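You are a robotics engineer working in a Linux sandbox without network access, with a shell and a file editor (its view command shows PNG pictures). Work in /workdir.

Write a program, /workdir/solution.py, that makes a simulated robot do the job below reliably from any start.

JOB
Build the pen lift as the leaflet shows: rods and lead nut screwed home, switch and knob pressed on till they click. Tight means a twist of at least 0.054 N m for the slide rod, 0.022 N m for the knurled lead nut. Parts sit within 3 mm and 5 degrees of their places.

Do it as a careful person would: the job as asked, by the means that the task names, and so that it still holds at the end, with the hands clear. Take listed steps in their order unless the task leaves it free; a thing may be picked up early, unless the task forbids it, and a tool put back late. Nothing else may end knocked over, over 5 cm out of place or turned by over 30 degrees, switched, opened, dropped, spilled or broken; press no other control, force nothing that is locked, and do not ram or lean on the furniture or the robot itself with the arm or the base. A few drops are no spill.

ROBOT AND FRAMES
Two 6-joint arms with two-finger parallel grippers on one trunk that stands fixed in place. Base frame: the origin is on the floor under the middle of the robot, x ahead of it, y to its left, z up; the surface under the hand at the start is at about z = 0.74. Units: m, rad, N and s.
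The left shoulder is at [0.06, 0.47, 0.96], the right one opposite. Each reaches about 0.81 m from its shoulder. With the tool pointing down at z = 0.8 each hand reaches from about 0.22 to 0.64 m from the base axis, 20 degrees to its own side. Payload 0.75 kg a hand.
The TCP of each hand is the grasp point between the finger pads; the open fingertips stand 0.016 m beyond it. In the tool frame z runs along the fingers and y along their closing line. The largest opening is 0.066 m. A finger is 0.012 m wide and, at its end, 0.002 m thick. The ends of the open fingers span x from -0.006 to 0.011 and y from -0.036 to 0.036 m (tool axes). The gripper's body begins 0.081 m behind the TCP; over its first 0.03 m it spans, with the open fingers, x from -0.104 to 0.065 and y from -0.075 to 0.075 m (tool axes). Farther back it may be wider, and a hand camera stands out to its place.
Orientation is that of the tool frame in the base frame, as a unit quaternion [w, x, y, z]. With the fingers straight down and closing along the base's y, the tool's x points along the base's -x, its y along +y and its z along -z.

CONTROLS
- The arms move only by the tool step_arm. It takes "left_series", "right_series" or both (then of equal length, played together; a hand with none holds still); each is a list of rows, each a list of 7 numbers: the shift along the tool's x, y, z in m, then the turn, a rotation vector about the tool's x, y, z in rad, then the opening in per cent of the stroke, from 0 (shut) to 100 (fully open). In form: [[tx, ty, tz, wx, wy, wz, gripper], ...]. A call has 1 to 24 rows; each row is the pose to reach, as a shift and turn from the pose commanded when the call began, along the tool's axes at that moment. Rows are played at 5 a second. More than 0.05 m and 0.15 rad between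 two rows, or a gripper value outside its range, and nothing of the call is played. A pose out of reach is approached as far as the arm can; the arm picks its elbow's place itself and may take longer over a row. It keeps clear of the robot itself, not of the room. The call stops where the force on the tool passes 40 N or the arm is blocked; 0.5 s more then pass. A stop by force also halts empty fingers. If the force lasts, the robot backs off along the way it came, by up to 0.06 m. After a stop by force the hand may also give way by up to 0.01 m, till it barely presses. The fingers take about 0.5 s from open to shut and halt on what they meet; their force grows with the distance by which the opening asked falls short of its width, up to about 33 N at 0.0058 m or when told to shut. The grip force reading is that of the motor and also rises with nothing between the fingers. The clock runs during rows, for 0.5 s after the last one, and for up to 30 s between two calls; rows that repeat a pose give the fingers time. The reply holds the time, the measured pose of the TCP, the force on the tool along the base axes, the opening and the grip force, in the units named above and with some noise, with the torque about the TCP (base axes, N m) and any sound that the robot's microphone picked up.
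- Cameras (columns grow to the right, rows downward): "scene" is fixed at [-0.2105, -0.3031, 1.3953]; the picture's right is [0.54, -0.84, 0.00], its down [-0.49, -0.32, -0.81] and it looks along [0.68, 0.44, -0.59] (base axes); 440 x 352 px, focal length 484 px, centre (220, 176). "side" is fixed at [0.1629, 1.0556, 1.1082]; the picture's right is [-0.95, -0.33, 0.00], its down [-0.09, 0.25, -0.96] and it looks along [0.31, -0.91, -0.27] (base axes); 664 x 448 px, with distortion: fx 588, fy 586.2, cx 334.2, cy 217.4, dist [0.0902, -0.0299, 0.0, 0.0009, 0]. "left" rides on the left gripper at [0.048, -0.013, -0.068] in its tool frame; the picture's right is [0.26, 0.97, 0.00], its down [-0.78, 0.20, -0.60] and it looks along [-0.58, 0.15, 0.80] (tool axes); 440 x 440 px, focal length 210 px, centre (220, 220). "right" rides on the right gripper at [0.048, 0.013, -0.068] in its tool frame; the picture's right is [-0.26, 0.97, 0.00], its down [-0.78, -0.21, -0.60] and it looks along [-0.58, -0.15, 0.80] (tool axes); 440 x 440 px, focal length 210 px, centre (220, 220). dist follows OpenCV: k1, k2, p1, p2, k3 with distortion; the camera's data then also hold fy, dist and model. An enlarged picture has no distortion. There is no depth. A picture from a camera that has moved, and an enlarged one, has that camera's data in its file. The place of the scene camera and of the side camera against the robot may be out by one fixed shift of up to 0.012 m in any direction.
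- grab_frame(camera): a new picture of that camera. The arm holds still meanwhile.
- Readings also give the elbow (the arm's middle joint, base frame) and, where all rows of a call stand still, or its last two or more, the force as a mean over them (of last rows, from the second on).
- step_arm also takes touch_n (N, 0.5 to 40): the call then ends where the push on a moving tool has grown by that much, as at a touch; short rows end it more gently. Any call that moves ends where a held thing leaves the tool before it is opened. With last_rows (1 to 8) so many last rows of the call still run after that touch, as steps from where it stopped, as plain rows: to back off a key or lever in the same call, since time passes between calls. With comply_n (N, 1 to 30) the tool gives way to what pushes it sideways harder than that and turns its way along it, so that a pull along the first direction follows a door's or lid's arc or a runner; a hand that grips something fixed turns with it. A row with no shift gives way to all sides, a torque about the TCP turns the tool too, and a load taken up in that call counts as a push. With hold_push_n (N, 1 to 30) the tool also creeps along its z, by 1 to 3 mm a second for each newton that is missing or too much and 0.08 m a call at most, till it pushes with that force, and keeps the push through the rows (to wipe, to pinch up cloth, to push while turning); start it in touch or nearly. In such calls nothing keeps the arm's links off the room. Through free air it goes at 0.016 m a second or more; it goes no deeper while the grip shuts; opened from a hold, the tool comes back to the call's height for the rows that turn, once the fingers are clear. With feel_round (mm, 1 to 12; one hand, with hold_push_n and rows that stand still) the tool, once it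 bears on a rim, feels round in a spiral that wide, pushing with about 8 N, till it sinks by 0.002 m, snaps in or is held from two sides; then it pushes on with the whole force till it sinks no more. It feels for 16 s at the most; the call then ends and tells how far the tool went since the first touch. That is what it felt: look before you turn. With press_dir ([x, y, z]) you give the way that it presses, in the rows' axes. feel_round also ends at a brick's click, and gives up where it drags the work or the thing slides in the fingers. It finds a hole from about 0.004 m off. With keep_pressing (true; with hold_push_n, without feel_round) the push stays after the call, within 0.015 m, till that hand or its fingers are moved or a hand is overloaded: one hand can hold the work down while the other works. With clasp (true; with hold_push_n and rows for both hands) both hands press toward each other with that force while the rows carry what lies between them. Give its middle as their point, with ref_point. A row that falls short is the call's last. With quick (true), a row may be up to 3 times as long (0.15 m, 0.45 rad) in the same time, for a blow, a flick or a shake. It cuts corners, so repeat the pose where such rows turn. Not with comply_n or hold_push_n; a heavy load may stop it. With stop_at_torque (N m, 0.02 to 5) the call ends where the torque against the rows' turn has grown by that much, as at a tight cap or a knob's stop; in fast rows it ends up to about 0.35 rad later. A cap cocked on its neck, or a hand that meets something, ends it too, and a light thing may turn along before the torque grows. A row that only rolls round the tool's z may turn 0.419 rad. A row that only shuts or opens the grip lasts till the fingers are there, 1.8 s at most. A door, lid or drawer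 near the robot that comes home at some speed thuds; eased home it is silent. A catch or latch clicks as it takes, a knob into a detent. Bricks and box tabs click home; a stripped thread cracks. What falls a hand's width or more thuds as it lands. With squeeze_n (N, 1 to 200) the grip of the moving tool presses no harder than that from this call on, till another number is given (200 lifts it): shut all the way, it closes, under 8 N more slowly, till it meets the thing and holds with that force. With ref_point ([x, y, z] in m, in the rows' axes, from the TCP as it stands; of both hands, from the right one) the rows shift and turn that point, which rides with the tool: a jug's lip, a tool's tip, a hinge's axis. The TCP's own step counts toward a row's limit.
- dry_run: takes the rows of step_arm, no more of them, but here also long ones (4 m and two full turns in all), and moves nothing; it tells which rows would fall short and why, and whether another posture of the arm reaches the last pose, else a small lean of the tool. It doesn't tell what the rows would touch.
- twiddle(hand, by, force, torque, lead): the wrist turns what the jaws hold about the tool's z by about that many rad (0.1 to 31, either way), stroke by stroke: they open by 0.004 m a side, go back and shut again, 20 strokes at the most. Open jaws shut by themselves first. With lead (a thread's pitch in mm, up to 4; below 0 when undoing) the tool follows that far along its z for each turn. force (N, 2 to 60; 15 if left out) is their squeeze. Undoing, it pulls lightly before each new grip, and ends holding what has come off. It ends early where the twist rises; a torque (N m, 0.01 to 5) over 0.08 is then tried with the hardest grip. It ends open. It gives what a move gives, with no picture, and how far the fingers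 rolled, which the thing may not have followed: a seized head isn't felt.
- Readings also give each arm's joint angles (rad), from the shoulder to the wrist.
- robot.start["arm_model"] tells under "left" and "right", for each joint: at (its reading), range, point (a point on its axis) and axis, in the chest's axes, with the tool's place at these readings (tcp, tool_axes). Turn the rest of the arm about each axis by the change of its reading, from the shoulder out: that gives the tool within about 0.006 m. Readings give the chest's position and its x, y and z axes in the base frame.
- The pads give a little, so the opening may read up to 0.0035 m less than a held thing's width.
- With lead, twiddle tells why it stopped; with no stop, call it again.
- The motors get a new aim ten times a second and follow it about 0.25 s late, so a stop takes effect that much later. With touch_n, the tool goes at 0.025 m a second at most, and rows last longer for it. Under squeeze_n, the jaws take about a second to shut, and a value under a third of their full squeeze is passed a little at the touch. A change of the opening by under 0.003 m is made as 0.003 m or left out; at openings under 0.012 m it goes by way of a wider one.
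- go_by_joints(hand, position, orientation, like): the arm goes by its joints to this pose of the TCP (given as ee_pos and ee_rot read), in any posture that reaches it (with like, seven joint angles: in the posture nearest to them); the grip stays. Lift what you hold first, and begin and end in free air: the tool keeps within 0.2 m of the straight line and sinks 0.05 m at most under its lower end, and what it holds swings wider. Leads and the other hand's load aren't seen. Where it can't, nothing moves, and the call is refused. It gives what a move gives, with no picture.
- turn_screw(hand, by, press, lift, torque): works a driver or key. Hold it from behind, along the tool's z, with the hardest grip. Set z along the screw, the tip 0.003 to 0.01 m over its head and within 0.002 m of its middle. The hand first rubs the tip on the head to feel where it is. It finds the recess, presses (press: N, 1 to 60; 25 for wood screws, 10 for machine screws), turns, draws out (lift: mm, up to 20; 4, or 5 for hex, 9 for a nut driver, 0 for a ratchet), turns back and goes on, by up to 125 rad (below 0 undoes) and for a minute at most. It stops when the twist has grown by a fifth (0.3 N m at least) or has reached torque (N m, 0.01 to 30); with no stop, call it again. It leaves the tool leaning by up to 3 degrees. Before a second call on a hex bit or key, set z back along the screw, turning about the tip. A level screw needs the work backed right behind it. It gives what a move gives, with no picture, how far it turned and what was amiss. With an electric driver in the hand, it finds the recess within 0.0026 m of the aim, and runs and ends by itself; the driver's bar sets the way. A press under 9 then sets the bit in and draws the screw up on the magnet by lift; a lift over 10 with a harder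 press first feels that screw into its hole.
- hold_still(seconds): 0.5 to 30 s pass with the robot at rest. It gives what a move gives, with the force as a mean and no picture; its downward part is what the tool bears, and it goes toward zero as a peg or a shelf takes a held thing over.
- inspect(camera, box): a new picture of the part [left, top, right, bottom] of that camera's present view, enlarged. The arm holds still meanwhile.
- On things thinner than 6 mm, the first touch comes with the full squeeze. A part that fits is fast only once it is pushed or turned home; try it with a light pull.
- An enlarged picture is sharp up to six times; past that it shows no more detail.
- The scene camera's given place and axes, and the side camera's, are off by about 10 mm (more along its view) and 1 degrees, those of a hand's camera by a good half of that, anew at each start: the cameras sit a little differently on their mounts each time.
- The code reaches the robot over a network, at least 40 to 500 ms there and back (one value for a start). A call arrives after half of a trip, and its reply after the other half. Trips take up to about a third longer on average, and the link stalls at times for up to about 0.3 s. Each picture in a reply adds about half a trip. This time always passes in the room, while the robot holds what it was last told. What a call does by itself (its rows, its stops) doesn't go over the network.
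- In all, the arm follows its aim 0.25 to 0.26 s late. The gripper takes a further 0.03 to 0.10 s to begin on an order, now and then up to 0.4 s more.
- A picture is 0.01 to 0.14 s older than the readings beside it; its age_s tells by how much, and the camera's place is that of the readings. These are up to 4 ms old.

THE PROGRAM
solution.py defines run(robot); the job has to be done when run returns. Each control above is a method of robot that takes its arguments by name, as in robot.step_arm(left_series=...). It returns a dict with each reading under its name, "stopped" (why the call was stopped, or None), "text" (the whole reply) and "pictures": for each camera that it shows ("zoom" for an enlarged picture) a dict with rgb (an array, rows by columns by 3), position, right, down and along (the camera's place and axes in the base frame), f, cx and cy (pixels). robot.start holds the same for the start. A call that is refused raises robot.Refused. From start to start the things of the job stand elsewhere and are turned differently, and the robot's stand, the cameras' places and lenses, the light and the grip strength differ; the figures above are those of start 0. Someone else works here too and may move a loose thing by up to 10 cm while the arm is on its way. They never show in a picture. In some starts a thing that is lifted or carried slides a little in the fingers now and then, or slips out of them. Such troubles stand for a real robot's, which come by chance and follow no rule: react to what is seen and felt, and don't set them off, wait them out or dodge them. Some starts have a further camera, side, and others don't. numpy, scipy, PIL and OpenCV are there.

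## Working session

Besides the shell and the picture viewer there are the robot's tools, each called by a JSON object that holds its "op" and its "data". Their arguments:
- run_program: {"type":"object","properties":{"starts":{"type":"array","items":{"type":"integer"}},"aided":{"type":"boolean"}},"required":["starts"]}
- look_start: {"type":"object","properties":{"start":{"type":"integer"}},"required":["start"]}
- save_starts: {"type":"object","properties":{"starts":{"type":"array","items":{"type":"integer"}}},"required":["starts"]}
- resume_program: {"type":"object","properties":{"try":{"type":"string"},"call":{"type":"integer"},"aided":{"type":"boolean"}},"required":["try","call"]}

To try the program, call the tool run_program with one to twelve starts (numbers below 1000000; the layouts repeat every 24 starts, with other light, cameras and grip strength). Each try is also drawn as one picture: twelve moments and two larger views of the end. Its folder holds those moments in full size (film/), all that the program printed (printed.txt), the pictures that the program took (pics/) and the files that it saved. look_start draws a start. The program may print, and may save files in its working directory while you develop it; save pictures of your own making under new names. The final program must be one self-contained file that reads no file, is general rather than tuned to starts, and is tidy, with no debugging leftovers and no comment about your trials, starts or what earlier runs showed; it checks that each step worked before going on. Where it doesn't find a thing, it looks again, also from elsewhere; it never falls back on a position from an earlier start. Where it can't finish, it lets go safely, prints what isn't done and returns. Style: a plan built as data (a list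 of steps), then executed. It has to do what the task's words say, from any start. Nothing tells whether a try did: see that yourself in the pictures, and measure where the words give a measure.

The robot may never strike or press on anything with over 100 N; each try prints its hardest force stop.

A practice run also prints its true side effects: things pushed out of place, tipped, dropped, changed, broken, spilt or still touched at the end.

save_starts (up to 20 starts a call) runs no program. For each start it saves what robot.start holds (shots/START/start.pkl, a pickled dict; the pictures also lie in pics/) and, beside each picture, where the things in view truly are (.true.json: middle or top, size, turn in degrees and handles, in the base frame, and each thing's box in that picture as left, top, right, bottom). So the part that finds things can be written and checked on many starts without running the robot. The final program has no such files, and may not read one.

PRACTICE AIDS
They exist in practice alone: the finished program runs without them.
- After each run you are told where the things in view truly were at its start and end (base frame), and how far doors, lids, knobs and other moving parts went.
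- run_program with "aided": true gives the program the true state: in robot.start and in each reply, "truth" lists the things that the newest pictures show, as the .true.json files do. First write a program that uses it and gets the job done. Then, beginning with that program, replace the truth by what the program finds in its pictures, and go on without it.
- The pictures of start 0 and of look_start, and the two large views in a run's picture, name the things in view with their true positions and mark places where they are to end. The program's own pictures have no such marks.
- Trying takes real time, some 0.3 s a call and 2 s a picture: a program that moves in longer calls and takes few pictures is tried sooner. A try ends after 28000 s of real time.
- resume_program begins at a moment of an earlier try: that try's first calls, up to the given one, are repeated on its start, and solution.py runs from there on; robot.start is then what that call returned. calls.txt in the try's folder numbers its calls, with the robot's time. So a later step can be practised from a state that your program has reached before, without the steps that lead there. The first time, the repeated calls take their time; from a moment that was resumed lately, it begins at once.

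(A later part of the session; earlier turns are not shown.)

```bash
cd /workdir; cat src/i_grasp.py src/j_find.py
```

```text
# ---------------------------------------------------------------- choosing grasps

PITCHES = np.radians([0, 10, -10, 20, -20, 30, -30, 38, -38, 45, -45, 55, -55])
HOVER = 35 * MM
RELAY = 3.0


def tilt_of(pose):
    return float(np.arccos(np.clip(pose[2, 2], -1, 1)))


def plainest(kind, pose):
    """Of the poses that look alike, the one with the top highest and, for a round part, a level y axis."""
    if kind.flips and pose[2, 2] < 0:
        pose = pose @ frame(EZ * kind.height, turn(EX * np.pi))
    if kind.folds == 0:
        pose = pose @ frame(R=turn(EZ * np.arctan2(pose[2, 1], pose[2, 0])))
    return pose


def awkwardness(arm, pose):
    """Grows as the arm gets near its full stretch or the ends of its joints."""
    q = arm.joints_for(pose, 0.997)
    stretch = norm(pose[:3, 3] - pose[:3, 2] * arm.kin.hand - arm.kin.shoulder) / (arm.kin.upper + arm.kin.fore)
    return max(stretch - 0.94, 0) / 0.04 + max(0.5 - q[4], 0) * 3 + 0.2 * abs(q[3]) + max(abs(q[5]) - 2.6, 0) * 3


def tightness(room):
    return max(8 * MM - room, 0) ** 2 / (4 * MM) ** 2


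class Grasp:
    """A way to take a part where it lies: the tool's pose, and the part's pose in the tool frame."""

    def __init__(self, arm, thing, pose, width, cost):
        self.arm, self.thing, self.pose, self.width, self.cost = arm, thing, pose, width, cost
        self.hold = inv(pose) @ thing.pose
        self.opening = None
        self.up = unit(EZ - pose[:3, 1] * pose[2, 1])
        self.over = apply(thing.pose, thing.kind.shape.skin)[:, 2].max() - apply(pose, PADS)[2]

    @property
    def hover(self):
        return shifted(self.pose, self.up * max(HOVER, self.over + 18 * MM))

    def is_free(self, bench, *skip):
        """Settles how far the fingers open; False if they have no room."""
        way = [blend(self.pose, self.hover, s) for s in (0, 0.25, 0.6, 1)]
        for gap in (8 * MM, 5 * MM, 3 * MM):
            gap = min(gap, (STROKE - self.width) / 2)
            room = bench.room(self.arm, way, self.width + 2 * gap, *skip)
            if room is None:
                return False
            if room > 0.4 * MM:
                rooms = [bench.room(self.arm, [shifted(self.pose, EZ * 5 * MM)], width, self.thing, *skip)
                         for width in (self.width, self.width + 2 * gap)]
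                if None not in rooms and min(rooms) > (2.5 if gap > 4 * MM else 1) * MM:
                    self.opening = self.width + 2 * gap
                    self.cost += tightness(min(*rooms, gap + 2 * MM))
                    return True
        return False


def grasps_of(arm, thing):
    """All grasps of a part that the arm can reach, the easiest first."""
    found = []
    for point, closing, width in thing.kind.pinches:
        y = thing.pose[:3, :3] @ closing
        lever = norm((apply(thing.pose, point) - thing.middle)[:2])
        if abs(y[2]) > 0.5 or lever * thing.kind.weight > 0.05:
            continue
        z = unit(y * y[2] - EZ)
        tips = apply(thing.pose, point) - EZ * 1.5 * MM * np.sin(tilt_of(thing.pose)) ** 2
        for side in (1, -1):
            for pitch in PITCHES:
                R = np.c_[side * np.cross(y, z), side * y, z] @ turn(EY * pitch)
                pose = frame(tips - R @ PADS + EZ * 3 * MM * abs(np.sin(pitch)) * (point[2] < 5 * MM), R)
                if arm.joints_for(pose) is not None:
                    found.append(Grasp(arm, thing, pose, width, 2 * abs(pitch) + 4 * abs(y[2]) + awkwardness(arm, pose)))
    return sorted(found, key=lambda grasp: grasp.cost)


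def lean_of(hold):
    """How far the hand leans when the part in it is upright."""
    return float(np.arccos(np.clip(-hold[2, 2], -1, 1)))


def way_in(bench, arm, step, hold, width):
    """The best turn of a held part for a step: cost, the part's pose on the base, height of release. Or None."""
    if lean_of(hold) > step.pitch + np.radians(4):
        return None
    best, count = None, step.kind.folds or 16
    for k in range(count):
        seat = step.seat @ frame(R=turn(EZ * 2 * np.pi * k / count))
        home = bench.base.pose @ seat @ inv(hold)
        top = shifted(home, EZ * (step.entries[0] + 12 * MM))
        if arm.joints_for(top) is None:
            continue
        for fall in np.linspace(0, step.fall, 1 + int(np.ceil(step.fall / 0.007))):
            low = shifted(home, EZ * (fall + 3 * MM))
            room = bench.room(arm, [low, blend(low, top, 0.5), top], width + 8 * MM)
            if room is not None and room > 2.5 * MM:
                cost = tightness(room) + awkwardness(arm, top) + fall / 0.02 + 0.3 * abs(seat[0, :3] @ hold[0, :3])
                if best is None or cost < best[0]:
                    best = cost, seat, fall
                if room > 8 * MM:
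                    break
    return best


def landing(kind, hold):
    """A held part's pose at rest over the origin: upright if the hand can lean that far, else lying. Or None."""
    back = -hold[2, :3]
    side = unit(np.cross(hold[1, :3], EZ))
    side = (np.round(side) if kind.folds else side) * np.sign(side @ back)
    for up in (EZ, side):
        if up @ back > np.cos(np.radians(60)):
            R = swing(up, EZ)
            return frame(-R @ kind.middle * [1, 1, 0] - EZ * (kind.shape.skin @ R[2]).min(), R)
    return None


def resting_places(bench, thing, rest, fitter):
    """Places to set a part down, with a cost that is low where the fitting arm can take it up well."""
    kind = thing.kind
    if kind.name in HOLDERS and rest[2, 2] > 0.9:
        return [(0.0, p) for p in bench.holders(kind) if bench.gaps(np.r_[p + EZ * 0.07, 0][None], thing)[0] > 0.01]
    with bench.as_planned():
        spots = bench.spots(thing)
    spare = spots[:, 3] - np.linalg.norm(apply(rest, kind.shape.skin)[:, :2], axis=1).max() * (0.6 if kind.radius > 0.06 else 1)
    reach = np.linalg.norm(spots[:, :2] - fitter.kin.shoulder[:2], axis=1)
    centre = (bench.planned[0][1] if bench.planned else bench.base.pose)[:2, 3]
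    from_base = np.linalg.norm(spots[:, :2] - centre, axis=1)
    away = np.linalg.norm(spots[:, :3] - thing.middle, axis=1)
    cost = (np.maximum(0.025 - spare, 0) / 0.012 + np.maximum(np.abs(reach - 0.43) - 0.1, 0) ** 2 / 0.04 ** 2
            + np.maximum(0.15 - from_base, 0) / 0.03 + away + np.maximum(0.1 - away, 0) / 0.03)
    return [(cost[i], spots[i, :3]) for i in np.argsort(cost) if spare[i] > 6 * MM and cost[i] < 40]


def way_down(bench, arm, thing, hold, width, fitter):
    """The best way to set a held part down: cost and the part's pose there. Or None."""
    rest = landing(thing.kind, hold)
    if rest is None:
        return None
    tool = rest @ inv(hold)
    turns = [frame(R=turn(EZ * a)) for a in np.arange(12) * np.pi / 6]
    wrists = np.array([apply(T @ tool, -EZ * arm.kin.hand) for T in turns]) + EZ * HOVER - arm.kin.shoulder
    skin = thing.kind.shape.skin[apply(rest, thing.kind.shape.skin)[:, 2] > 5 * MM]
    best, tried = None, []
    for cost, place in resting_places(bench, thing, rest, fitter):
        if len(tried) > 25 or best and cost > best[0]:
            break
        within = np.linalg.norm(wrists + place, axis=1) < 0.975 * (arm.kin.upper + arm.kin.fore)
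        if not within.any() or any(norm(place - other) < 0.015 for other in tried):
            continue
        tried.append(place)
        for index in np.flatnonzero(within):
            pose = shifted(turns[index] @ rest, place)
            low = pose @ inv(hold)
            top = shifted(low, EZ * HOVER)
            if arm.joints_for(top) is None or best and cost + awkwardness(arm, top) > best[0]:
                continue
            room = bench.room(arm, [shifted(low, EZ * 7 * MM), top], width + 10 * MM, thing)
            clear = thing.kind.name in HOLDERS or bench.gaps(balls_at(pose, skin), thing).min() > 4.5 * MM
            if room is not None and room > 4 * MM and clear:
                total = cost + awkwardness(arm, top) + tightness(room)
                best = (total, pose) if best is None or total < best[0] else best
    return best and (best[0] + RELAY * (1 if rest[2, 2] > 0.9 else 3), best[1])


def working_place(bench, arm):
    """The nearest pose, along a free way, at which the arm can work straight down on all of the base."""
    start, skin = bench.base.pose, BASE.shape.skins[0]
    skin = skin[(np.abs(skin[:, :2]) > [0.08, 0.05]).any(1) & (skin[:, 2] < 0.008)]
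    wrists = np.array([[ROD_X, ROD_Y, 150], [-ROD_X, ROD_Y, 150], [0, ROD_Y, 205]]) * MM + EZ * arm.kin.hand
    front = table_grid(bench.CELL, 0)[np.argmax(bench.bare.mean(1) > 0.2), 0, 0]

    def cost(pose):
        stretch = np.linalg.norm(apply(pose, wrists) - arm.kin.shoulder, axis=1).max() / (arm.kin.upper + arm.kin.fore)
        return 10 * max(stretch - 0.965, 0) + norm((pose - start)[:3, 3]) + 0.1 * abs(yaw_of(inv(start) @ pose))

    def gap(pose):
        points = apply(pose, skin)
        clear = bench.gaps(balls_at(pose, skin), *bench.things, table=False).min()
        return min(clear, points[:, 0].min() - front - 0.02)

    poses = [shifted(start @ frame(R=turn(EZ * yaw)), [x, y, 0]) for x in np.arange(0, -0.2, -0.01)
             for y in np.arange(-2, 6) * 0.01 for yaw in (0, -0.1, 0.1)]
    needed = min(8 * MM, gap(start) - MM)
    return next(pose for pose in sorted(poses, key=cost) if all(gap(blend(start, pose, s)) > needed for s in (1, 0.5)))


def best_grasp(bench, arms, things, step=None, *skip):
    """The grasp that brings one of these parts nearest to being fitted; without a step, to being set aside."""
    best, least = None, np.inf
    grasps = [grasp for thing in things for arm in arms for grasp in grasps_of(arm, thing)]

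    def is_direct(grasp):
        return step is not None and grasp.arm is arms[0] and lean_of(grasp.hold) < step.pitch + np.radians(2)

    def at_least(grasp):
        return grasp.cost + RELAY * (0 if is_direct(grasp) else 1 if lean_of(grasp.hold) < np.radians(60) else 3)

    ways = {}
    for grasp in sorted(grasps, key=at_least):
        if at_least(grasp) > least - 0.2:
            break
        alike = grasp.hold[:3, 2:] if grasp.thing.kind.folds == 0 else grasp.hold[:3]
        key = grasp.arm, grasp.thing, (np.round(alike, 2) + 0.0).tobytes()
        if grasp.cost + ways.get(key, 0) > least - 0.2 or not grasp.is_free(bench, *skip):
            continue
        if key not in ways:
            way = (is_direct(grasp) and way_in(bench, grasp.arm, step, grasp.hold, grasp.width)
                   or way_down(bench, grasp.arm, grasp.thing, grasp.hold, grasp.width, arms[0]))
            ways[key] = way[0] if way else np.inf
        if grasp.cost + ways[key] < least:
            best, least = grasp, grasp.cost + ways[key]
    return best


# ---------------------------------------------------------------- finding the parts

# Ranges of log(red / green), log(blue / green) and log(green), each taken relative to the mat's.
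COLOURS = {
    "mat": [(-0.07, 0.07), (-0.07, 0.07), (-0.9, 0.6)],
    "grey": [(0.14, 0.33), (-0.03, 0.24), (-0.8, 2.0)],
    "dark": [(0.06, 0.45), (-0.12, 0.35), (-5.0, -0.55)],
    "orange": [(0.64, 3.0), (-3.0, -0.22), (-3.0, 1.0)],
    "brass": [(0.2, 0.55), (-3.0, -0.47), (-3.0, 1.0)],
    "red": [(0.42, 3.0), (-0.08, 0.5), (-3.0, 1.0)],
    "blue": [(-3.0, 0.2), (0.42, 3.0), (-3.0, 1.0)],
    "green": [(-3.0, -0.17), (-3.0, -0.13), (-3.0, 1.0)],
}


def hues(rgb):
    r, g, b = np.moveaxis(np.log(rgb + np.float32(3)), -1, 0)
    return np.stack([r - g, b - g, g], -1)


def mat_hue(views):
    """The commonest greenish colour in these views."""
    found = hues(np.vstack([view.smooth[view.free][::37] for view in views]))
    return np.median(found[(found[:, 0] < -0.08) & (found[:, 1] < 0.1)], axis=0)


def tint(view):
    """Gives a view its colours relative to the mat's."""
    view.tint = hues(view.smooth) - view.arm.mat
    mat = view.tint[view.free & (np.abs(view.tint[..., :2]).max(2) < 0.06)]
    brighter = np.float32([0, 0, np.percentile(mat[:, 2], 60) if len(mat) > 4000 else 0])
    view.tint, view.mat = view.tint - brighter, view.arm.mat + brighter
    return view


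def share_of(tints, *colours):
    """How well each pixel matches one of the colours, from 0 to 1."""
    channels = cv2.split(tints)
    outside = [np.max([np.maximum(low - c, c - high) for c, (low, high) in zip(channels, COLOURS[name])], 0)
               for name in colours]
    return np.clip(1 - np.min(outside, 0) / 0.06, 0, 1)


def find_leaflet(views, level, middle):
    """The leaflet's pose: it leans back from its foot, behind the gap between the boards."""
    along = np.linspace(-0.2, 0.2, 21)
    sheet = [[x, y, 0] for x in along for y in (0.006, 0.015)] + [[x, y, 0] for x in (-0.203, 0.203) for y in along[11:]]
    around = [[x, y, 0] for x in along for y in (-0.008, -0.02)] + [[x, y, 0] for x in (-0.222, 0.222) for y in along[11:]]
    poses = [frame([x, middle + y, level], turn(EZ * (yaw - np.pi / 2)) @ turn(EX * np.pi / 3))
             for x in np.arange(0.48, 0.8, 0.01) for y in np.arange(-0.15, 0.15, 0.02)
             for yaw in np.arange(-0.24, 0.25, 0.04)]
    paper = votes(views, [share_of(view.tint, "grey") for view in views],
                  np.array([apply(pose, sheet + around) for pose in poses]))
    pose = poses[np.argmax(paper[:, :len(sheet)].mean(1) - paper[:, len(sheet):].mean(1))]
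    return Fit(views, leaflet_shape(), pose, spread(10, 0.3, 2, 0.5), reach=12 * MM, pivot=np.zeros(3)).pose


def unexplained(view, bench, colours):
    """The share of these colours in a view, but for the known things that have them."""
    total = 0
    for colour in colours:
        share = share_of(view.tint, colour)
        (holders, board), _, (sheet, leaflet) = bench.fixtures
        known = [(sheet.points, leaflet)] + [(skin, board) for skin in holders.skins[1:4] if colour in ("grey", "dark")]
        known += [(skin, t.pose) for t in bench.things if t.hold is None and colour in (*t.kind.colours, t.kind.seal)
                  for skin in t.kind.shape.skins[t.kind is BASE and colour == "dark":]]
        for skin, pose in known:
            points = apply(pose, skin)
            uv = view.project(points[view.depth(points) > 0.02])
            if len(uv):
                hull = cv2.convexHull(uv.round().astype(np.int32))
                cv2.polylines(cv2.fillConvexPoly(share, hull, 0), [hull], True, 0, int(view.f / 100))
        total = np.maximum(total, share)
    return cv2.morphologyEx(total, cv2.MORPH_OPEN, np.ones((3, 3)))


def blobs(views, bench, kind):
    """Places where the views agree on a patch of a part's colours and size, the clearest first."""
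    images = [unexplained(view, bench, kind.colours + [kind.seal] * bool(kind.seal)) for view in views]
    grid, best = table_grid(bench.CELL, bench.level), 0
    width = int(np.median(np.ptp(kind.shape.bounds, axis=0)) / bench.CELL)
    blur = 0.55 * kind.span / bench.CELL
    for z in np.array([9, 16, 23, 31, 40]) * MM:
        share = cv2.morphologyEx(votes(views, images, grid + EZ * z) ** 2, cv2.MORPH_TOPHAT, np.ones((width + 3,) * 2))
        best = np.maximum(best, cv2.GaussianBlur(share, (0, 0), blur) - cv2.GaussianBlur(share, (0, 0), 3 * blur))
    globals()["BEST"] = best  #D
    ground = bench.bare | (bench.gaps(balls_at(frame(EZ * 0.012), grid.reshape(-1, 3)), table=False)
                           < 0.012).reshape(bench.bare.shape)
    ground = cv2.morphologyEx(ground.astype(np.uint8), cv2.MORPH_CLOSE, np.ones((width + 8 | 1,) * 2)) > 0
    ground &= ndimage.binary_erosion(np.outer(bench.bare.mean(1) > 0.2, bench.bare.mean(0) > 0.1), iterations=4)
    peaks = (best == ndimage.maximum_filter(best, 5)) & (best > 0.02) & ground
    return list(grid[peaks][np.argsort(-best[peaks])][:12 if kind.radius < 0.03 else 4])


def attitudes(kind, upright):
    """The ways in which a part may be turned where it rests."""
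    count = 36 if kind.radius > 0.05 else 24 if kind.folds else 12
    headings = [turn(EZ * 2 * np.pi * i / count) for i in range(count)]
    if upright:
        return headings[:count // kind.folds] if kind.folds else [np.eye(3)]
    tips = [EX * np.pi / 2] + [EY * np.pi / 2] * (kind is SWITCH) + [EX * np.pi] * (kind.height < 0.05 and not kind.flips)
    tips += [EX * 0.4, EX * 0.8] * (kind.radius < 0.03)
    return [R @ turn(tip) for tip in tips for R in headings]


def best_views(views, centre, radius, screens, most):
    """The views that show a place sharply, wholly and from different sides."""
    ring = centre + radius * np.array([heading(a) for a in range(6)] + [0 * EZ] * 3)
    merits, sides = [], unit(np.array([view.pose[:3, 3] for view in views]) - centre)
    for view, side in zip(views, sides):
        shown = view.shows(view.project(ring))
        for shape, at in screens if shown.any() else ():
            shown &= ~shape.hides(apply(inv(at), view.pose[:3, 3]), apply(inv(at), ring + 0.012 * side))
        merits.append(shown.mean() ** 3 * min(view.f * MM / max(view.depth(centre), 0.05), 3) * side[2] ** 2)
    merits, chosen = np.array(merits), []
    while len(chosen) < most and merits.max() > 0.05 + 0.15 * (len(chosen) > 1) * (chosen and chosen[0][0] or 0):
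        i = merits.argmax()
        chosen.append((merits[i], views[i]))
        merits *= np.minimum(np.linalg.norm(sides - sides[i], axis=1) / 0.5, 1)
    return [view for _, view in chosen]


class Sighting:
    """The pose near a place in which a kind of part best explains the colours and edges of several views."""
    PAD = 22

    def __init__(self, views, bench, kind, place):
        self.kind, self.level, self.place = kind, bench.level, place
        self.cell = max(0.8 * MM, kind.radius / 50)
        self.score, self.pose = -1.0, None
        centre = place + EZ * (kind.middle[2] + 8 * MM)
        self.screens = [(shape, pose) for shape, pose in bench.solids() if norm(pose[:2, 3] - place[:2]) < 0.2]
        self.views = best_views(views, centre, 0.7 * kind.span, self.screens, 4)
        self.cuts = [view.towards(centre, self.cell, int(1.2 * kind.radius / self.cell) + self.PAD) for view in self.views]
        self.edges = [EdgeMap(cut, 1, self.PAD - 1) for cut in self.cuts]
        paints = [kind.colours] + [[kind.seal]] * bool(kind.seal)
        self.colours = [[np.pad(np.where(cut.free, share_of(hues(cut.smooth) - view.mat, *paint), np.float32(0.3)), self.PAD)
                         for paint in paints] for cut, view in zip(self.cuts, self.views)]
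        self.levels = bench.levels_near(place, 0.02 if kind.name in HOLDERS else kind.radius)
        heights = np.arange(self.levels[0] - 2 * MM, bench.level + 24 * MM, MM)
        across = np.arange(-13, 14) * self.cell
        self.shifts = np.stack(np.meshgrid(across, across, heights - bench.level - 8 * MM), -1).reshape(-1, 3)
        afloat = np.abs(self.shifts[:, 2:] + bench.level + 8 * MM - self.levels).min(1)
        self.prior = -0.06 * np.clip(afloat / (2 * MM) - 0.75, 0, 1)
        self.cells = [np.clip(np.round(self.shifts @ cut.pose[:3, :2] / self.cell) + self.PAD, 0, 2 * self.PAD)
                      .astype(int) @ [1, 2 * self.PAD + 1] for cut in self.cuts]

    def colour_scores(self, cut, colours, pose):
        """How well the colour covers the faces that look up, and ends at the outline."""
        shape, back = self.kind.shape, inv(pose)
        eye, rays = apply(back, cut.pose[:3, 3]), cut.ray(np.indices(cut.size // 2).T * 2 + 0.5) @ pose[:3, :3]
        reach = shape.first_hit(eye, eye + rays.reshape(-1, 3)).reshape(rays.shape[:2])
        covered = np.isfinite(reach)
        hits = eye + rays[covered] * reach[covered, None]
        up = shape.distance(hits + pose[2, :3] * MM) > 0.5 * MM
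        paint = np.full(covered.shape, -1)
        paint[covered] = np.where(up, bool(self.kind.seal) & (np.hypot(*hits.T[:2]) < 8 * MM), -1)
        filled = ndimage.binary_fill_holes(covered).astype(np.float32)
        around = cv2.dilate(filled, np.ones((5, 5))) - filled
        total = 0
        for index, colour in enumerate(colours):
            kernel = np.float32((paint == index) / max(up.sum(), 1) - 0.6 * around / max(around.sum(), 1))
            kernel = cv2.resize(kernel / 4, tuple(cut.size.tolist()), interpolation=cv2.INTER_NEAREST)
            total = total + cv2.matchTemplate(colour, kernel, cv2.TM_CCORR)
        return total

    def consider(self, R):
        kind = self.kind
        pose = frame(self.place - R @ kind.middle * [1, 1, 0] + EZ * (8 * MM - (kind.shape.skin @ R[2]).min()), R)
        total = self.prior + 0.03 * (R[2, 2] > 0.999)
        for cut, edges, colour, cells in zip(self.cuts, self.edges, self.colours, self.cells):
            scores = edges.scores(*visible_edges(cut, kind.shape, pose)[2:], 90) + kind.bonus + 0.4 * self.colour_scores(cut, colour, pose)
            total += (scores + cv2.dilate(scores, np.ones((3, 3)))).ravel()[cells] / 2 / max(len(self.cuts), 2)
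        if total.max() > self.score:
            self.score, self.pose = float(total.max()), shifted(pose, self.shifts[total.argmax()])

    def search(self, upright):
        for R in attitudes(self.kind, upright):
            self.consider(R)
        return self

    def climb(self):
        for step in (4, 4, 2, 1):
            for axis in np.eye(3)[:3 if self.kind.folds else 2]:
                R = self.pose[:3, :3]
                for sign in (1, -1):
                    self.consider(R @ turn(axis * sign * step * self.cell / self.kind.radius))
        return self

    def refined(self, bench):
        """The fitted pose; set flat and down on the mat or board, unless the part leans on something."""
        kind = self.kind
        pose, evidence = joint_fit(self.views, kind.shape, self.pose, self.screens)
        if not kind.flips and kind.height < 0.02:
            over = nudged(pose, np.r_[0, 0, 0, pose[:3, 1] * np.pi], apply(pose, kind.middle))
            over, rival = joint_fit(self.views, kind.shape, over, self.screens)
            self.flip = round(evidence), round(rival), round(pose[2, 2], 1)  #D
            pose = over if rival * (1 + 0.04 * over[2, 2]) > evidence else pose
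        up, middle = pose[2, :3], apply(pose, kind.middle)
        face = up * (np.abs(up) == np.abs(up).max()) if kind.folds or abs(up[2]) > 0.7 else up * [1, 1, 0]
        propped = abs(bench.off_boards(middle)) < kind.radius
        self.raw = np.degrees(angle_between(up, face))  #D
        if angle_between(up, face) * min(kind.radius, 0.06) < (2 if propped else 3) * MM:
            pose = nudged(pose, np.r_[0, 0, 0, turn_vector(swing(pose[:3, :3] @ face, EZ))], middle)
        afloat = min((apply(pose, kind.shape.skin)[:, 2].min() - level for level in self.levels), key=abs)
        return plainest(kind, shifted(pose, -EZ * afloat * (afloat < 2.8 * MM)))


def label_shares(views, pose):
    """For each side of the motor, how sure it is that the label is there (up to 1) or not (down to -1)."""
    shares = []
    for side in range(4):
        face = pose @ frame(R=turn(EZ * side * np.pi / 2))
        middle = apply(face, np.array([[x, -21, z] for x in (-7, 0, 7) for z in (16, 19, 22)]) * MM)
        edge = apply(face, np.array([[x, -21, z] for x in (-15, 15) for z in (16, 19, 22)]) * MM)
        total, weight = 0.0, 0.3
        for view in views:
            pixels = -face[:3, 1] @ unit(view.pose[:3, 3] - middle[4]) * view.f * MM / max(view.depth(middle[4]), 0.05)
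            if pixels > 0.25 and view.shows(view.project(edge)).all():
                inner, outer = (np.median(view.sample(view.project(points))[:, 1]) + 3 for points in (middle, edge))
                total += pixels ** 2 * np.clip(np.log(inner) - view.mat[2] + 0.6, -0.3, 0.3) / 0.3
                weight += pixels ** 2
                globals().setdefault("LAB", []).append((side, pixels, np.log(inner) - view.mat[2], np.log(inner / outer)))  #D
        shares.append(total / weight)
    return np.array(shares)


SEARCH_ORDER = [[BASE], [MOTOR], [CARRIAGE], [BRIDGE], [PEN, ROD],
                [SLEEVE, BUSH, NUT, SWITCH, BUMPER, BEARING, KNOB, WEIGHT]]


def find_parts(views, bench, order=SEARCH_ORDER):
    """Adds the missing parts that the views show to the bench; returns the doubtful ones."""
    def is_open(sighting):
        middle = apply(sighting.pose, sighting.kind.middle)
        return bench.lacks(sighting.kind) and all(t.distance(middle) > MM for t in bench.things if t.hold is None)

    doubtful = []
    for kinds in order:
        for sure, enough in ((True, 0.9), (False, 0.76)):
            sightings = [Sighting(views, bench, kind, place) for kind in kinds if bench.lacks(kind) for place in
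                         [*(bench.holders(kind) - EZ * BOARD_TOP), *blobs(views, bench, kind)[:12 if sure else 4]]]
            sightings = [s.search(upright=True) if sure else s.search(upright=True).search(upright=False).climb()
                         for s in sightings if s.views]
            sightings.sort(key=lambda s: -s.score)
            for sighting in sightings:
                if sighting.score > enough and is_open(sighting):
                    if sure and sighting.kind.radius < 0.03:
                        sighting.search(upright=False)
                    bench.things.append(Thing(sighting.kind, sighting.climb().refined(bench)))
                    bench.things[-1].score = sighting.score, len(sighting.views), sighting.raw, getattr(sighting, "flip", "")  #D
        for kind in kinds:
            doubtful += [Thing(kind, s.pose) for s in sightings if s.kind is kind and s.score > 0.45 and is_open(s)][:2]
    return doubtful
```

```bash
cd /workdir; cat src/k_look.py
```

```text
# ---------------------------------------------------------------- looking over the table

# For each hand: the point of the table it points at, its turn about itself and its lean to the side.
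VANTAGES = {
    "right": [(0.33, -0.32, 0, 0), (0.55, -0.32, 1.0, 0), (0.66, -0.24, -0.3, 0), (0.57, -0.1, -1.0, 0),
              (0.35, -0.1, -2.2, 0.3), (0.42, -0.12, -0.7, -0.3), (0.45, 0.08, 0.8, 0), (0.42, -0.1, 2.3, 0.2)],
    "left": [(0.35, 0.1, 0, 0), (0.56, 0.1, 1.0, 0), (0.57, 0.3, -1.0, 0), (0.35, 0.3, -2.2, 0.3),
             (0.35, 0.5, -1.2, -0.3), (0.58, 0.48, 0, 0), (0.68, 0.52, -0.8, 0), (0.55, 0.66, 1.2, 0),
             (0.42, 0.42, 2.4, 0.3), (0.45, 0.2, 2.2, -0.3)],
}


def vantage(arm, x, y, roll, side):
    """A tool pose high over the table that points at a spot, leaning outward as far as the reach demands."""
    spot = np.array([x, y, TABLE])
    out = np.arctan2(*(spot - arm.kin.shoulder)[1::-1])
    for lean in np.arange(0, 1.2, 0.05):
        R = turn(heading(out) * side - heading(out + np.pi / 2) * lean) @ tool_axes(out + np.pi + roll)
        pose = frame(spot - R[:, 2] * max(0.25, 0.245 / -R[2, 2]), R)
        if arm.joints_for(pose, 0.96) is not None:
            break
    return pose


class Surveyor:
    """Moves the arms about and keeps the bench up to date with what their cameras see."""

    def __init__(self, robot):
        self.robot = robot
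        self.left, self.right = self.arms = [Arm(robot, "left"), Arm(robot, "right")]
        self.bench = Bench()

    def park(self, arm):
        place = frame([0.3, 1.2 * arm.kin.shoulder[1], 1.03], tool_axes(np.pi))
        if norm(arm.pose[:3, 3] - place[:3, 3]) > 0.05:
            self.move(arm, place)

    def move(self, arm, goal):
        if not arm.aim_known:
            arm.restate_aim()
        arm.follow(self.bench.route(arm, goal, arm.load))

    def travel(self, arm, goal, opening=None):
        """Moves a hand with the other one out of the way; its fingers close up before it, and open after it."""
        self.park(self.right if arm is self.left else self.left)
        opening = arm.opening if opening is None else opening
        arm.opening = min(opening, arm.opening) if arm.pose[2, 3] > self.bench.level + 0.2 else arm.opening
        self.move(arm, goal)
        if opening != arm.opening:
            arm.grip(opening)

    def overview(self, near=None):
        """Views of the whole table, or of the part of it round a point."""
        views = []
        for arm in (self.right, self.left):
            for x, y, roll, side in VANTAGES[arm.hand]:
                if near is None or norm(near[:2] - [x, y]) < 0.22:
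                    self.travel(arm, vantage(arm, x, y, roll, side), STROKE)
                    size = arm.whole.size[0]
                    views += [arm.look(), arm.look_in((size / 2, size / 4), size / 2) if near is None else arm.look(near, 0.13)]
            if arm.mat is None:
                arm.mat = mat_hue([view for view in views if view.arm is arm])
        return [tint(view) for view in views]

    def close_ups(self, things):
        """Enlarged views of each of these things from several sides."""
        lenses, views = [], []
        for arm in (self.left, self.right):
            for spot in VANTAGES[arm.hand][::-1]:
                lenses.append(arm.lens(vantage(arm, *spot)))
                lenses[-1].arm, lenses[-1].things = arm, []
        for thing in things:
            most = 5 if thing.kind is MOTOR else 2 if thing.kind.span > 0.05 else 3
            for lens in best_views(lenses, thing.middle, thing.kind.span + 5 * MM, self.bench.solids(thing), most):
                lens.things.append(thing)
        for lens in lenses:
            if lens.things:
                self.travel(lens.arm, lens.pose @ inv(lens.arm.mount), STROKE)
                views += [tint(lens.arm.look(thing.middle, thing.kind.span + 25 * MM)) for thing in lens.things]
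        return views

    def search(self, views):
        """Finds the missing parts in these views, and makes sure of each one from close by."""
        bench, before, examined = self.bench, list(self.bench.things), []
        for last in (False, False, True):
            known = list(bench.things)
            new = find_parts(views, bench) + bench.things[len(known):]
            log("found", [(t.kind.name, getattr(t, "score", None)) for t in new])  #D
            new = [t for t in new if all(norm(t.middle - place) > 0.015 for place in examined)]
            if last or not new:
                break
            examined += [t.middle for t in new]
            views = views + self.close_ups(new)
            bench.things = [t for t in bench.things if t not in new]
        for motor in set(bench.loose(MOTOR)) - set(before):
            shares = label_shares(views, motor.pose)
            log("label", shares * 10)  #D
            motor.pose = motor.pose @ frame(R=turn(EZ * np.pi / 2 * shares.argmax()))

    def look_for(self, kind, near=None):
        for place in [near] * (near is not None) + [None]:
            if self.bench.lacks(kind):
                self.search(self.overview(place))

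    def front_views(self, point):
        """Looks at a point of the pen lift from the front, from one side after another; yields each fit of the whole."""
        arm, bench = self.left, self.bench
        for side in (-0.3, 0.3, -0.9):
            azimuth = yaw_of(bench.base.pose) - np.pi / 2 + side
            R = tool_axes(azimuth, -0.4)
            pose = frame(apply(bench.base.pose, point) + 0.125 * heading(azimuth) + 0.15 * EZ - R @ arm.mount[:3, 3], R)
            poses = [shifted(pose, EZ * lift) for lift in (0, 0.025, 0.05, 0.08)]
            pose = next((p for p in poses if (bench.room(arm, [p], STROKE) or 0) > 0.012), None)
            if pose is not None:
                self.travel(arm, pose, 0.05)
                shape = bench.assembly()
                view = arm.look_at(apply(bench.base.pose, shape.skin), 10 * MM)
                guesses = [bench.base.pose @ frame(R=turn(EZ * yaw)) for yaw in (0, -0.04, 0.04, -0.09, 0.09)]
                fit = best_fit([view], shape, guesses, spread(5, 0.01, 2, 0.1), 15 * MM, bench.solids(*bench.fitted()), cell=MM)
                show("front", view, shape, fit, bench.base.pose)  #D
                if fit.support > 0.35:
                    bench.move_base(upright(*fit.pose[:2, 3], bench.level, yaw_of(fit.pose)))
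                    yield Fit([view], shape, fit.pose, spread(3, 0.5), reach=MM, screens=bench.solids(*bench.fitted()))

    def find_base(self):
        bench = self.bench
        if next(self.front_views(np.array([0, 0, 0.04])), None) is None:
            views, things = self.overview(bench.base.pose[:3, 3]), bench.things
            bench.things = bench.loose()
            found = find_parts(views, bench, [[BASE]]) + bench.loose(BASE)
            bench.things = things
            if not found:
                raise Trouble("the base is not to be seen")
            bench.move_base(upright(*found[0].pose[:2, 3], bench.level, yaw_of(found[0].pose)))

    def height_in_place(self, thing, seat):
        """How far over its seat a part is seen; None if it isn't there, or the wrong way round."""
        arm, kind = self.left, thing.kind
        for whole in self.front_views(apply(seat, kind.middle)):
            place = whole.pose @ seat
            view = arm.look_at(apply(place, kind.shape.skin), 16 * MM)
            screens = [(self.bench.assembly(), whole.pose)]
            fits = [Fit([view], kind.shape, shifted(place, EZ * z * MM), spread(0.4, 0.5, 2, 3), reach=1.2 * MM, screens=screens)
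                    for z in range(0, 16, 3)]
            fit = max(fits, key=lambda f: f.support - 4 * abs(f.pose[2, 3] - place[2, 3]))
            show("placed " + kind.name, view, kind.shape, fit, place)  #D
            if fit.support > 0.3:
                if kind is MOTOR and label_shares([tint(view)], fit.pose)[0] < -0.3:
                    return None
                return (fit.pose - place)[2, 3]
        return None

    def survey(self):
        """Calibrates both arms on the boards and the base, and finds the leaflet and the parts."""
        bench, views = self.bench, self.overview()
        wholes, board = views[::2], board_shape()

        def recalibrate(sightings, marks, looseness=1.0):
            marks, disagreement = calibrate(self.arms, sightings, marks, looseness)
            log("calibrated", len(sightings), disagreement, self.left.offsets * 1e3, self.right.offsets * 1e3)  #D
            for view in views:
                view.pose = view.arm.pose_at(view.q) @ view.arm.mount
            bench.level = marks[0][2, 3]
            bench.fixtures[:2] = zip((holder_board_shape(), peg_board_shape()), marks)
            return marks

        marks = find_boards(wholes, TABLE)
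        marks = recalibrate(rough_sightings(wholes, board, marks), marks, 4)
        for error in (5, 3):
            marks = recalibrate(fine_sightings(views, [board, board], marks, error), marks)
        bench.fixtures.append((leaflet_shape(), find_leaflet(wholes, bench.level, (marks[0] + marks[1])[1, 3] / 2)))
        bench.bare = votes(wholes, [share_of(view.tint, "mat") for view in wholes],
                           table_grid(bench.CELL, bench.level)) > 0.6
        find_parts(views, bench, [[BASE]])
        if bench.lacks(BASE):
            raise Trouble("the base is not to be seen")
        bench.base = bench.things[0]
        bench.base.seat = np.eye(4)
        marks.append(bench.base.pose)
        bench.move_base(recalibrate(fine_sightings(views, [board, board, BASE.shape], marks, 3), marks)[2])
        self.search(views)
```

```bash
cd /workdir; cat src/m_build.py
```

```text
# ---------------------------------------------------------------- taking parts up and setting them down

class Handler(Surveyor):
    def pick(self, grasp):
        arm, thing, kind = grasp.arm, grasp.thing, grasp.thing.kind
        log("== pick", kind.name, arm.hand, "cost", grasp.cost, "lean", np.degrees(lean_of(grasp.hold)), "tilt", np.degrees(tilt_of(thing.pose)))  #D
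        self.travel(arm, grasp.hover, grasp.opening)
        view = arm.look_at(apply(thing.pose, kind.shape.skin), 12 * MM)
        lies_flat = abs(np.sin(2 * tilt_of(thing.pose))) < 0.01 and kind.name not in HOLDERS
        doubt = spread(4, 0.5, 3, 0.5) if lies_flat else spread(4, 2, 3, 0.5)
        fit = best_fit([view], kind.shape, [thing.pose], doubt, screens=self.bench.solids(thing))
        show("hover " + kind.name, view, kind.shape, fit, thing.pose)  #D
        if fit.support < 0.3:
            raise Trouble(f"the {kind.name} is not where it was", thing)
        pinch = apply(inv(grasp.hold), PADS)
        thing.pose, goal = fit.pose, fit.pose @ inv(grasp.hold)
        if kind.folds == 0 and tilt_of(fit.pose) < 0.1:
            goal = shifted(grasp.pose, apply(goal, PADS) - apply(grasp.pose, PADS))
        arm.settle(shifted(goal, grasp.up * (grasp.over + 6 * MM)), within=1.5 * MM, tries=2)
        miss = arm.settle(goal, within=0.8 * MM, tries=3)
        arm.grip(0)
        log("gripped", miss / MM, arm.width / MM, arm.reply[arm.hand + "_finger_force"])  #D
        if abs(arm.width + 1.3 * MM - grasp.width) > 2.5 * MM:
            raise Trouble(f"the {kind.name} is not between the fingers", thing)
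        arm.load, thing.hold, thing.width = thing, inv(arm.pose) @ thing.pose, arm.width
        thing.hold[1, 3] -= apply(thing.hold, pinch)[1]
        if kind is not BASE:
            self.withdraw(arm, 55 * MM if kind.name in HOLDERS else HOVER)
            self.check_hold(arm)
        return arm

    def check_hold(self, arm):
        """Measures how the part sits in the fingers."""
        thing, kind = arm.load, arm.load.kind
        doubt = np.r_[np.array([3, 0.15, 3]) * MM, np.radians([1, 5, 2 if kind.folds else 0.5])]
        for reach, tips, slides in ((4, (0, -0.06, 0.06, -0.15, 0.15), (0,)), (10, np.arange(-6, 7) * 0.1, (0, -6, 6))):
            view = arm.look_at(apply(arm.pose @ thing.hold, kind.shape.skin), (reach + 3) * MM).seen_from(arm.mount)
            guesses = [nudged(thing.hold, np.r_[0, 0, z * MM, 0, a, 0], PADS) for a in tips for z in slides]
            fit = best_fit([view], kind.shape, guesses, doubt, reach * MM, pivot=apply(inv(thing.hold), PADS),
                           keep=reach, cell=0.5 * MM)
            show("held " + kind.name, view, kind.shape, fit, thing.hold)  #D
            if fit.support > (0.4 if reach == 4 else 0.25):
                thing.hold = fit.pose
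                return
        raise Trouble(f"the {kind.name} does not sit well in the fingers", thing)

    def withdraw(self, arm, height):
        """Lifts the hand straight up, as far towards this height as it reaches."""
        if not arm.aim_known:
            arm.restate_aim()
        for pose in (shifted(arm.pose, EZ * h) for h in np.arange(height, 0, -4 * MM)):
            if arm.joints_for(pose, 0.993) is not None:
                return arm.glide(pose, step=7 * MM)

    def let_go(self, arm, gap=9 * MM):
        arm.grip(max(arm.width, arm.load.width) + gap, squeeze_n=200)
        arm.load.hold = arm.load = None

    def sighting_pose(self, arm, entry, target):
        """A pose near the entry from which the camera sees the target past the held part."""
        shape = arm.load.kind.shape
        ring = target + (24 if arm.load.kind is MOTOR else 9) * MM * np.array([heading(a * np.pi / 4) for a in range(8)])
        best = np.inf, shifted(entry, EZ * 10 * MM)
        for d, a in [(d, a) for d in (0.015, 0.03, 0.045) for a in np.arange(12) * np.pi / 6]:
            pose = shifted(entry, d * heading(a) + EZ * 16 * MM)
            if arm.joints_for(pose) is None:
                continue
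            held, lens = pose @ arm.load.hold, arm.lens(pose)
            hidden = np.any([other.hides(apply(inv(at), lens.pose[:3, 3]), apply(inv(at), ring + EZ * 3 * MM), MM)
                             for other, at in ((shape, held), (self.bench.assembly(), self.bench.base.pose))], 0)
            room = min(self.bench.room(arm, [pose], arm.width), self.bench.gaps(balls_at(held, shape.skin)).min() - 2 * MM)
            cost = (10 * np.mean(hidden | ~lens.shows(lens.project(ring), 20)) + 3 * tightness(room) + d / 0.03
                    + 2 * angle_between(lens.pose[:3, 3] - target, EZ))
            best = (cost, pose) if cost < best[0] else best
        return best[1]

    def line_up(self, arm, shape, pose, place, entry):
        """Brings the held part near the entry to its place on a shape; returns the tool's pose with the part there."""
        thing, seat = arm.load, inv(pose) @ place
        mouth = seat[:3, 3] + EZ * entry
        self.travel(arm, self.sighting_pose(arm, shifted(place @ inv(thing.hold), EZ * entry), apply(pose, mouth)))
        self.check_hold(arm)
        held = [(thing.kind.shape, arm.pose @ thing.hold)]
        if thing.kind.folds:
            view = arm.look_at(apply(pose, shape.skin), 8 * MM)
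            fit = best_fit([view], shape, [pose], spread(3, 0.01, 1, 0.5), 6 * MM, held)
            show("whole", view, shape, fit, pose)  #D
            pose = fit.pose if fit.support > 0.35 and fit.count > 60 else pose
        radius = (38 if thing.kind is MOTOR else 18) * MM
        view = arm.look(apply(pose, mouth), radius)
        fit = best_fit([view], shape.near(mouth, radius), [pose], spread(2, 0.01, 0.3, 0.05), 6 * MM, held, mouth,
                       cell=0.35 * MM)
        show("mouth " + thing.kind.name, view, shape.near(mouth, radius), fit, pose)  #D
        if fit.support < 0.3:
            raise Trouble(f"the place for the {thing.kind.name} is not to be seen")
        return fit.pose @ seat @ inv(thing.hold)

    @staticmethod
    def height(arm, home):
        """How far the held part still is above its place."""
        return ((arm.pose - home) @ arm.load.hold)[2, 3]

    def enter(self, arm, home, entry, depth=2.5 * MM):
        """Lowers the part past a height at which it may catch, feeling round with a light push if it does."""
        tip = arm.load.hold[:3, 3]
        if self.height(arm, home) > entry + 6 * MM:
            arm.glide(shifted(home, EZ * (entry + 4 * MM)), False, 7 * MM)
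        arm.glide(shifted(home, EZ * (entry - 1.5 * MM)), False, 2 * MM, push=2.0)
        log("entered", entry / MM, (apply(arm.pose, tip) - apply(home, tip) - EZ * entry) / MM)  #D
        for radius in (2.5 * MM, 4 * MM):
            if self.height(arm, home) > entry - depth:
                self.wiggle(arm, home, radius)
                log("wiggled", (apply(arm.pose, tip) - apply(home, tip) - EZ * entry) / MM)  #D
        if self.height(arm, home) > entry - depth:
            self.check_hold(arm)  #D
            raise Trouble(f"the {arm.load.kind.name} does not go in")

    def wiggle(self, arm, home, radius):
        centre = shifted(home, EZ * (self.height(arm, home) - 1.5 * MM))
        tip = apply(centre, arm.load.hold[:3, 3])
        twist = 10 * radius * (arm.load.kind in (MOTOR, SWITCH)) + 4 * radius * (arm.load.kind is BRIDGE)
        spiral = [nudged(centre, np.r_[radius * s * heading(18 * s), EZ * twist * np.sin(29 * s)], tip)
                  for s in np.linspace(0.1, 1, 19)]
        arm.follow([arm.reach(pose) for pose in spiral + [centre]], False, arm.push)

    def slide_in(self, arm, home, entries):
        if self.height(arm, home) > entries[0]:
            miss = arm.settle(shifted(home, EZ * (entries[0] + 5 * MM)), arm.load.hold[:3, 3], 0.7 * MM, 5)
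            log("over entry", miss / MM)  #D
        for entry in entries:
            if self.height(arm, home) > entry - 2.5 * MM:
                self.enter(arm, home, entry, 2.5 * MM if entry > 7.6 * MM or arm.load.kind in (MOTOR, BEARING) else -3.5 * MM)

    def put_down(self, arm):
        thing, bench = arm.load, self.bench
        way = way_down(bench, arm, thing, thing.hold, arm.width, self.left)
        if way is None:
            raise Trouble(f"there is no place to set the {thing.kind.name} down")
        log("put down", way[0], way[1][:3, 3] / MM)  #D
        if thing.kind.name in HOLDERS and way[1][2, 2] > 0.9:
            depth = (35.4 if thing.kind is ROD else 42.5) * MM
            home = self.line_up(arm, *bench.fixtures[0], way[1], depth)
            self.slide_in(arm, home, [depth, depth - 10 * MM])
        else:
            self.travel(arm, shifted(way[1] @ inv(thing.hold), EZ * 0.02))
            self.check_hold(arm)
            home = way[1] @ inv(thing.hold)
        arm.glide(home, False, 5 * MM, push=1.0)
        thing.pose = plainest(thing.kind, shifted(way[1], ((arm.pose - home) @ thing.hold)[:3, 3] * [1, 1, 0]))
        self.let_go(arm, 12 * MM)
        self.withdraw(arm, max(HOVER, thing.pose[2, 3] + thing.kind.height - arm.pose[2, 3] + 0.025))

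    def choose(self, things, step=None):
        """A grasp of one of these parts or, failing that, of a loose part that is in the way."""
        bench = self.bench
        grasp = best_grasp(bench, self.arms, [t for t in things if not bench.is_covered(t)], step)
        neighbours = sorted(((o.distance(t.middle), i) for t in things for i, o in enumerate(bench.loose()) if o is not t))
        for other in [bench.loose()[i] for distance, i in neighbours[:4] if distance < 0.12]:
            if grasp is None and best_grasp(bench, self.arms, [t for t in things if t is not other], step, other):
                grasp = best_grasp(bench, self.arms, [other])
        grasp = grasp or best_grasp(bench, self.arms, things, step)
        if grasp is None:
            raise Trouble(f"there is no room to take the {things[0].kind.name}", things[0])
        return grasp

    def recover(self, trouble):
        """Brings both hands up and empty again, and looks for whatever is no longer where it was."""
        bench, lost = self.bench, {trouble.thing} - {None}
        for arm in self.arms:
            thing = arm.load
            if not arm.aim_known:
                arm.restate_aim()
            if thing and arm.width > thing.width - 3 * MM and thing is not bench.base:
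                if bench.base.distance(apply(arm.pose, PADS) * [1, 1, 0] + EZ * bench.level) < 0.01:
                    self.withdraw(arm, bench.level + 0.18 - (arm.pose @ thing.hold)[2, 3])
                self.put_down(arm)
            elif arm.opening == 0:
                if thing and thing is not bench.base:
                    thing.pose = arm.pose @ thing.hold
                    lost.add(thing)
                self.let_go(arm) if thing else arm.grip(arm.width + 10 * MM)
                self.withdraw(arm, 0.06)
        bench.things = [t for t in bench.things if t not in lost or t is bench.base]
        for thing in lost - {bench.base}:
            self.look_for(thing.kind, np.r_[thing.middle[:2], bench.level])
        if not lost - {bench.base}:
            self.find_base()

    def attempt(self, action, *arguments, tries=10):
        """Repeats an action until it reports that it is done, putting things right after each trouble."""
        trouble = None
        for _ in range(tries):
            try:
                if trouble:
                    self.recover(trouble)
                    trouble = None
                if action(*arguments):
                    return
            except (Trouble, self.robot.Refused) as error:
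                print(f"Trying again: {error}.")
                fail(); peek(self, self.left.pose[:3, 3], 0.1, ("scene",))  #D
                trouble = error if isinstance(error, Trouble) else Trouble(str(error))
        raise trouble or Trouble("it takes too many moves")

    def finish(self):
        for arm in self.arms:
            for action in [self.put_down] * bool(arm.load) + [self.park]:
                try:
                    action(arm)
                except (Trouble, self.robot.Refused) as error:
                    print(f"While clearing away: {error}.")


# ---------------------------------------------------------------- building

class Builder(Handler):
    def prepare(self):
        """Uncovers hidden parts, clears the ground round the pen lift, and draws the base within reach."""
        bench = self.bench
        for cover in bench.loose(BRIDGE) + bench.loose(CARRIAGE):
            if any(bench.lacks(step.kind) for step in PLAN) and not cover.moved:
                place = cover.middle
                self.put_down(self.pick(self.choose([cover])))
                cover.moved = norm(cover.middle - place) > 0.01
                self.search(self.overview(place))
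                return False
        goal = working_place(bench, self.left)
        way = np.vstack([apply(blend(bench.base.pose, goal, s), BASE.shape.skin) for s in np.linspace(0, 1, 5)])
        bench.planned = [(bench.assembly(PLAN), goal)]
        moves = norm(goal - bench.base.pose) > 0.012
        for thing in bench.loose():
            if thing.kind.name in HOLDERS or thing.moved or norm(thing.middle - goal[:3, 3]) > 0.2:
                continue
            in_the_way = moves and thing.kind.shape.distance(apply(inv(thing.pose), way)).min() < 0.008
            with bench.as_planned():
                grasp = best_grasp(bench, self.arms, [thing])
            if in_the_way or thing.kind is not MOTOR and (grasp is None or grasp.cost > 3.5):
                arm = self.pick(self.choose([thing]))
                arm.load.moved = True
                self.put_down(arm)
                return False
        if moves:
            grasps = (g for arm in self.arms for g in grasps_of(arm, bench.base)
                      if arm.joints_for(goal @ inv(g.hold)) is not None and g.is_free(bench))
            grasp = next(grasps, None)
            if grasp is None:
                raise Trouble("there is no room to take the base")
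            arm = self.pick(grasp)
            arm.glide(goal @ inv(bench.base.hold), False, 4 * MM)
            bench.move_base(goal)
            self.let_go(arm)
            self.withdraw(arm, HOVER)
        self.find_base()
        return True

    def fit_part(self, step):
        """One move of a part towards its place; True once it is there and fast."""
        bench = self.bench
        if not bench.loose(step.kind):
            self.look_for(step.kind)
        if not bench.loose(step.kind):
            raise GivingUp(f"no {step.kind.name} is to be found")
        arm = self.pick(self.choose(bench.loose(step.kind), step))
        thing = arm.load
        way = arm is self.left and thing.kind is step.kind and way_in(bench, arm, step, thing.hold, arm.width)
        if not way:
            self.put_down(arm)
            return False
        _, seat, fall = way
        home = self.line_up(arm, bench.assembly(), bench.base.pose, bench.base.pose @ seat, step.entries[0])
        hold = thing.hold
        for tries_left in (2, 1, 0):
            self.slide_in(arm, home, step.entries[step.entries > fall])
            is_fast = getattr(self, step.finish)(arm, shifted(home, EZ * fall), step)
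            thing.pose = bench.base.pose @ seat
            self.withdraw(arm, 0.045)
            height = self.height_in_place(thing, seat)
            if height is None:
                raise Trouble(f"the {step.kind.name} is not in its place", thing)
            if is_fast and height < 3.5 * MM:
                thing.seat = seat
                bench.move_base(bench.base.pose)
                return True
            if not tries_left:
                raise GivingUp(f"the {step.kind.name} does not go home")
            log("again", height / MM, is_fast)  #D
            home = bench.base.pose @ seat @ inv(hold)
            self.travel(arm, shifted(home, EZ * (step.entries[0] + 10 * MM)), thing.width + 12 * MM)
            arm.settle(shifted(home, EZ * max(height, fall)), within=MM, tries=2)
            arm.grip(0)
            arm.load, thing.hold = thing, hold

    def release(self, arm, home, step):
        arm.glide(home, False, 5 * MM, push=1.5)
        log("down", ((arm.pose - home) @ arm.load.hold)[:3, 3] / MM)  #D
        if self.height(arm, home) > 3 * MM:
            self.wiggle(arm, home, 2.5 * MM)
            arm.glide(home, False, 5 * MM, push=1.5)
            log("down again", ((arm.pose - home) @ arm.load.hold)[:3, 3] / MM)  #D
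        self.let_go(arm)
        return True

    def screw(self, arm, home, step):
        """Turns the part down its thread stroke by stroke, until it stands and the fingers slip round it."""
        thing = arm.load
        place, angle, limit = home @ thing.hold, arm.reach(home)[5], 2.9 * arm.kin.side
        height = self.height(arm, home)

        def pose_at(roll, h):
            return place @ frame(EZ * h, turn(-EZ * arm.kin.side * (roll - angle))) @ inv(thing.hold)

        def sweep(end, sink=0.0, push=0.0):
            """Rolls the hand towards an end of its range as far as there is room; returns the turns made."""
            rolls = np.linspace(arm.q[5], end, 2 + int(abs(end - arm.q[5]) / 0.12))
            turns = np.abs(rolls - rolls[0]) / (2 * np.pi)
            poses = [pose_at(roll, height - sink * n) for roll, n in zip(rolls, turns)]
            free = [(self.bench.room(arm, [shifted(pose, EZ * 4 * MM)], arm.width) or -1) > -1.5 * MM for pose in poses]
            last = (free[1:] + [False]).index(False)
            arm.follow([arm.reach(pose) for pose in poses[last::-3][::-1]], False, push, quick=True)
            return turns[last]

        def resistance():
            torques = []
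            for _ in range(4):
                arm.follow([arm.reach(pose_at(arm.q[5] + 0.12 * arm.kin.side, height))], False)
                torques.append(arm.reply[arm.hand + "_torque"][2])
            log("torques", torques)  #D
            return np.mean(torques[1:])

        sweep(-limit, push=2.0)
        height = self.height(arm, home)
        turned = sweep(limit, step.lead, push=2.0)
        height = self.height(arm, home)
        arm.glide(pose_at(arm.q[5], height + 4 * MM), False)
        log("pulled", turned, height / MM, (self.height(arm, home) - height) / MM)  #D
        if self.height(arm, home) > height + 2.7 * MM:
            raise Trouble(f"the thread of the {thing.kind.name} has not caught")
        for _ in range(30):
            try:
                arm.grip(thing.width + 7 * MM, squeeze_n=200)
                sweep(-limit)
                arm.grip(0, squeeze_n=step.squeeze)
                if abs(arm.width - thing.width) > 3 * MM or turned > THREAD_TURNS + 1.2:
                    break
                turns = sweep(limit, step.lead * (turned < THREAD_TURNS))
                height -= turns * step.lead * (turned < THREAD_TURNS)
                turned += turns
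                log("turned", turned, ((arm.pose @ thing.hold)[:3, 3] - place[:3, 3]) / MM, arm.reply["left_torque"])  #D
            except Trouble:
                fail()  #D
                arm.restate_aim()
        twist = resistance()
        arm.grip(thing.width + 7 * MM, squeeze_n=200)
        twist -= resistance()
        log("twist %.3f" % twist)  #D
        self.let_go(arm, 0)
        return turned > THREAD_TURNS

    def press(self, arm, home, step):
        """Presses the part on until it clicks: first in the grip, then with the fingertips on its top."""
        thing, place = arm.load, home @ arm.load.hold
        arm.clicked = False
        arm.glide(home, False, 2 * MM, push=2.0)
        self.wiggle(arm, home, 2 * MM)
        height = self.height(arm, home)
        log("press from", height / MM)  #D
        arm.press_until_click(shifted(home, EZ * height), 12)
        self.let_go(arm)
        if not arm.clicked:
            self.withdraw(arm, 0.02)
            y = arm.pose[:3, 1] if thing.kind.folds == 0 else place[:3, 1] * np.sign(place[:3, 1] @ arm.pose[:3, 1] + 1e-9)
            R = tool_axes(np.arctan2(y[0], -y[1]))
            top = frame(place[:3, 3] + EZ * ((14.9 if thing.kind is SWITCH else 16) * MM + height) - R @ PADS, R)
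            arm.grip(9.5 * MM)
            arm.settle(shifted(top, EZ * 6 * MM), within=0.8 * MM)
            arm.glide(top, False, 2 * MM, push=2.0)
            arm.press_until_click(shifted(top, EZ * (arm.pose - top)[2, 3]), 27)
        return arm.clicked


def run(robot):
    builder, left = Builder(robot), list(PLAN)
    try:
        builder.survey()
        save(builder, "s")  #D
        builder.attempt(builder.prepare, tries=16)
        while left:
            save(builder, len(PLAN) - len(left))  #D
            builder.attempt(builder.fit_part, left[0])
            print(f"Step {left[0].number}: the {left.pop(0).kind.name} is in place.")
    except (Trouble, GivingUp, robot.Refused) as error:
        print(f"Stopping: {error}. Not fitted: {', '.join(step.kind.name for step in left)}.")
        fail()  #D
    builder.finish()
```

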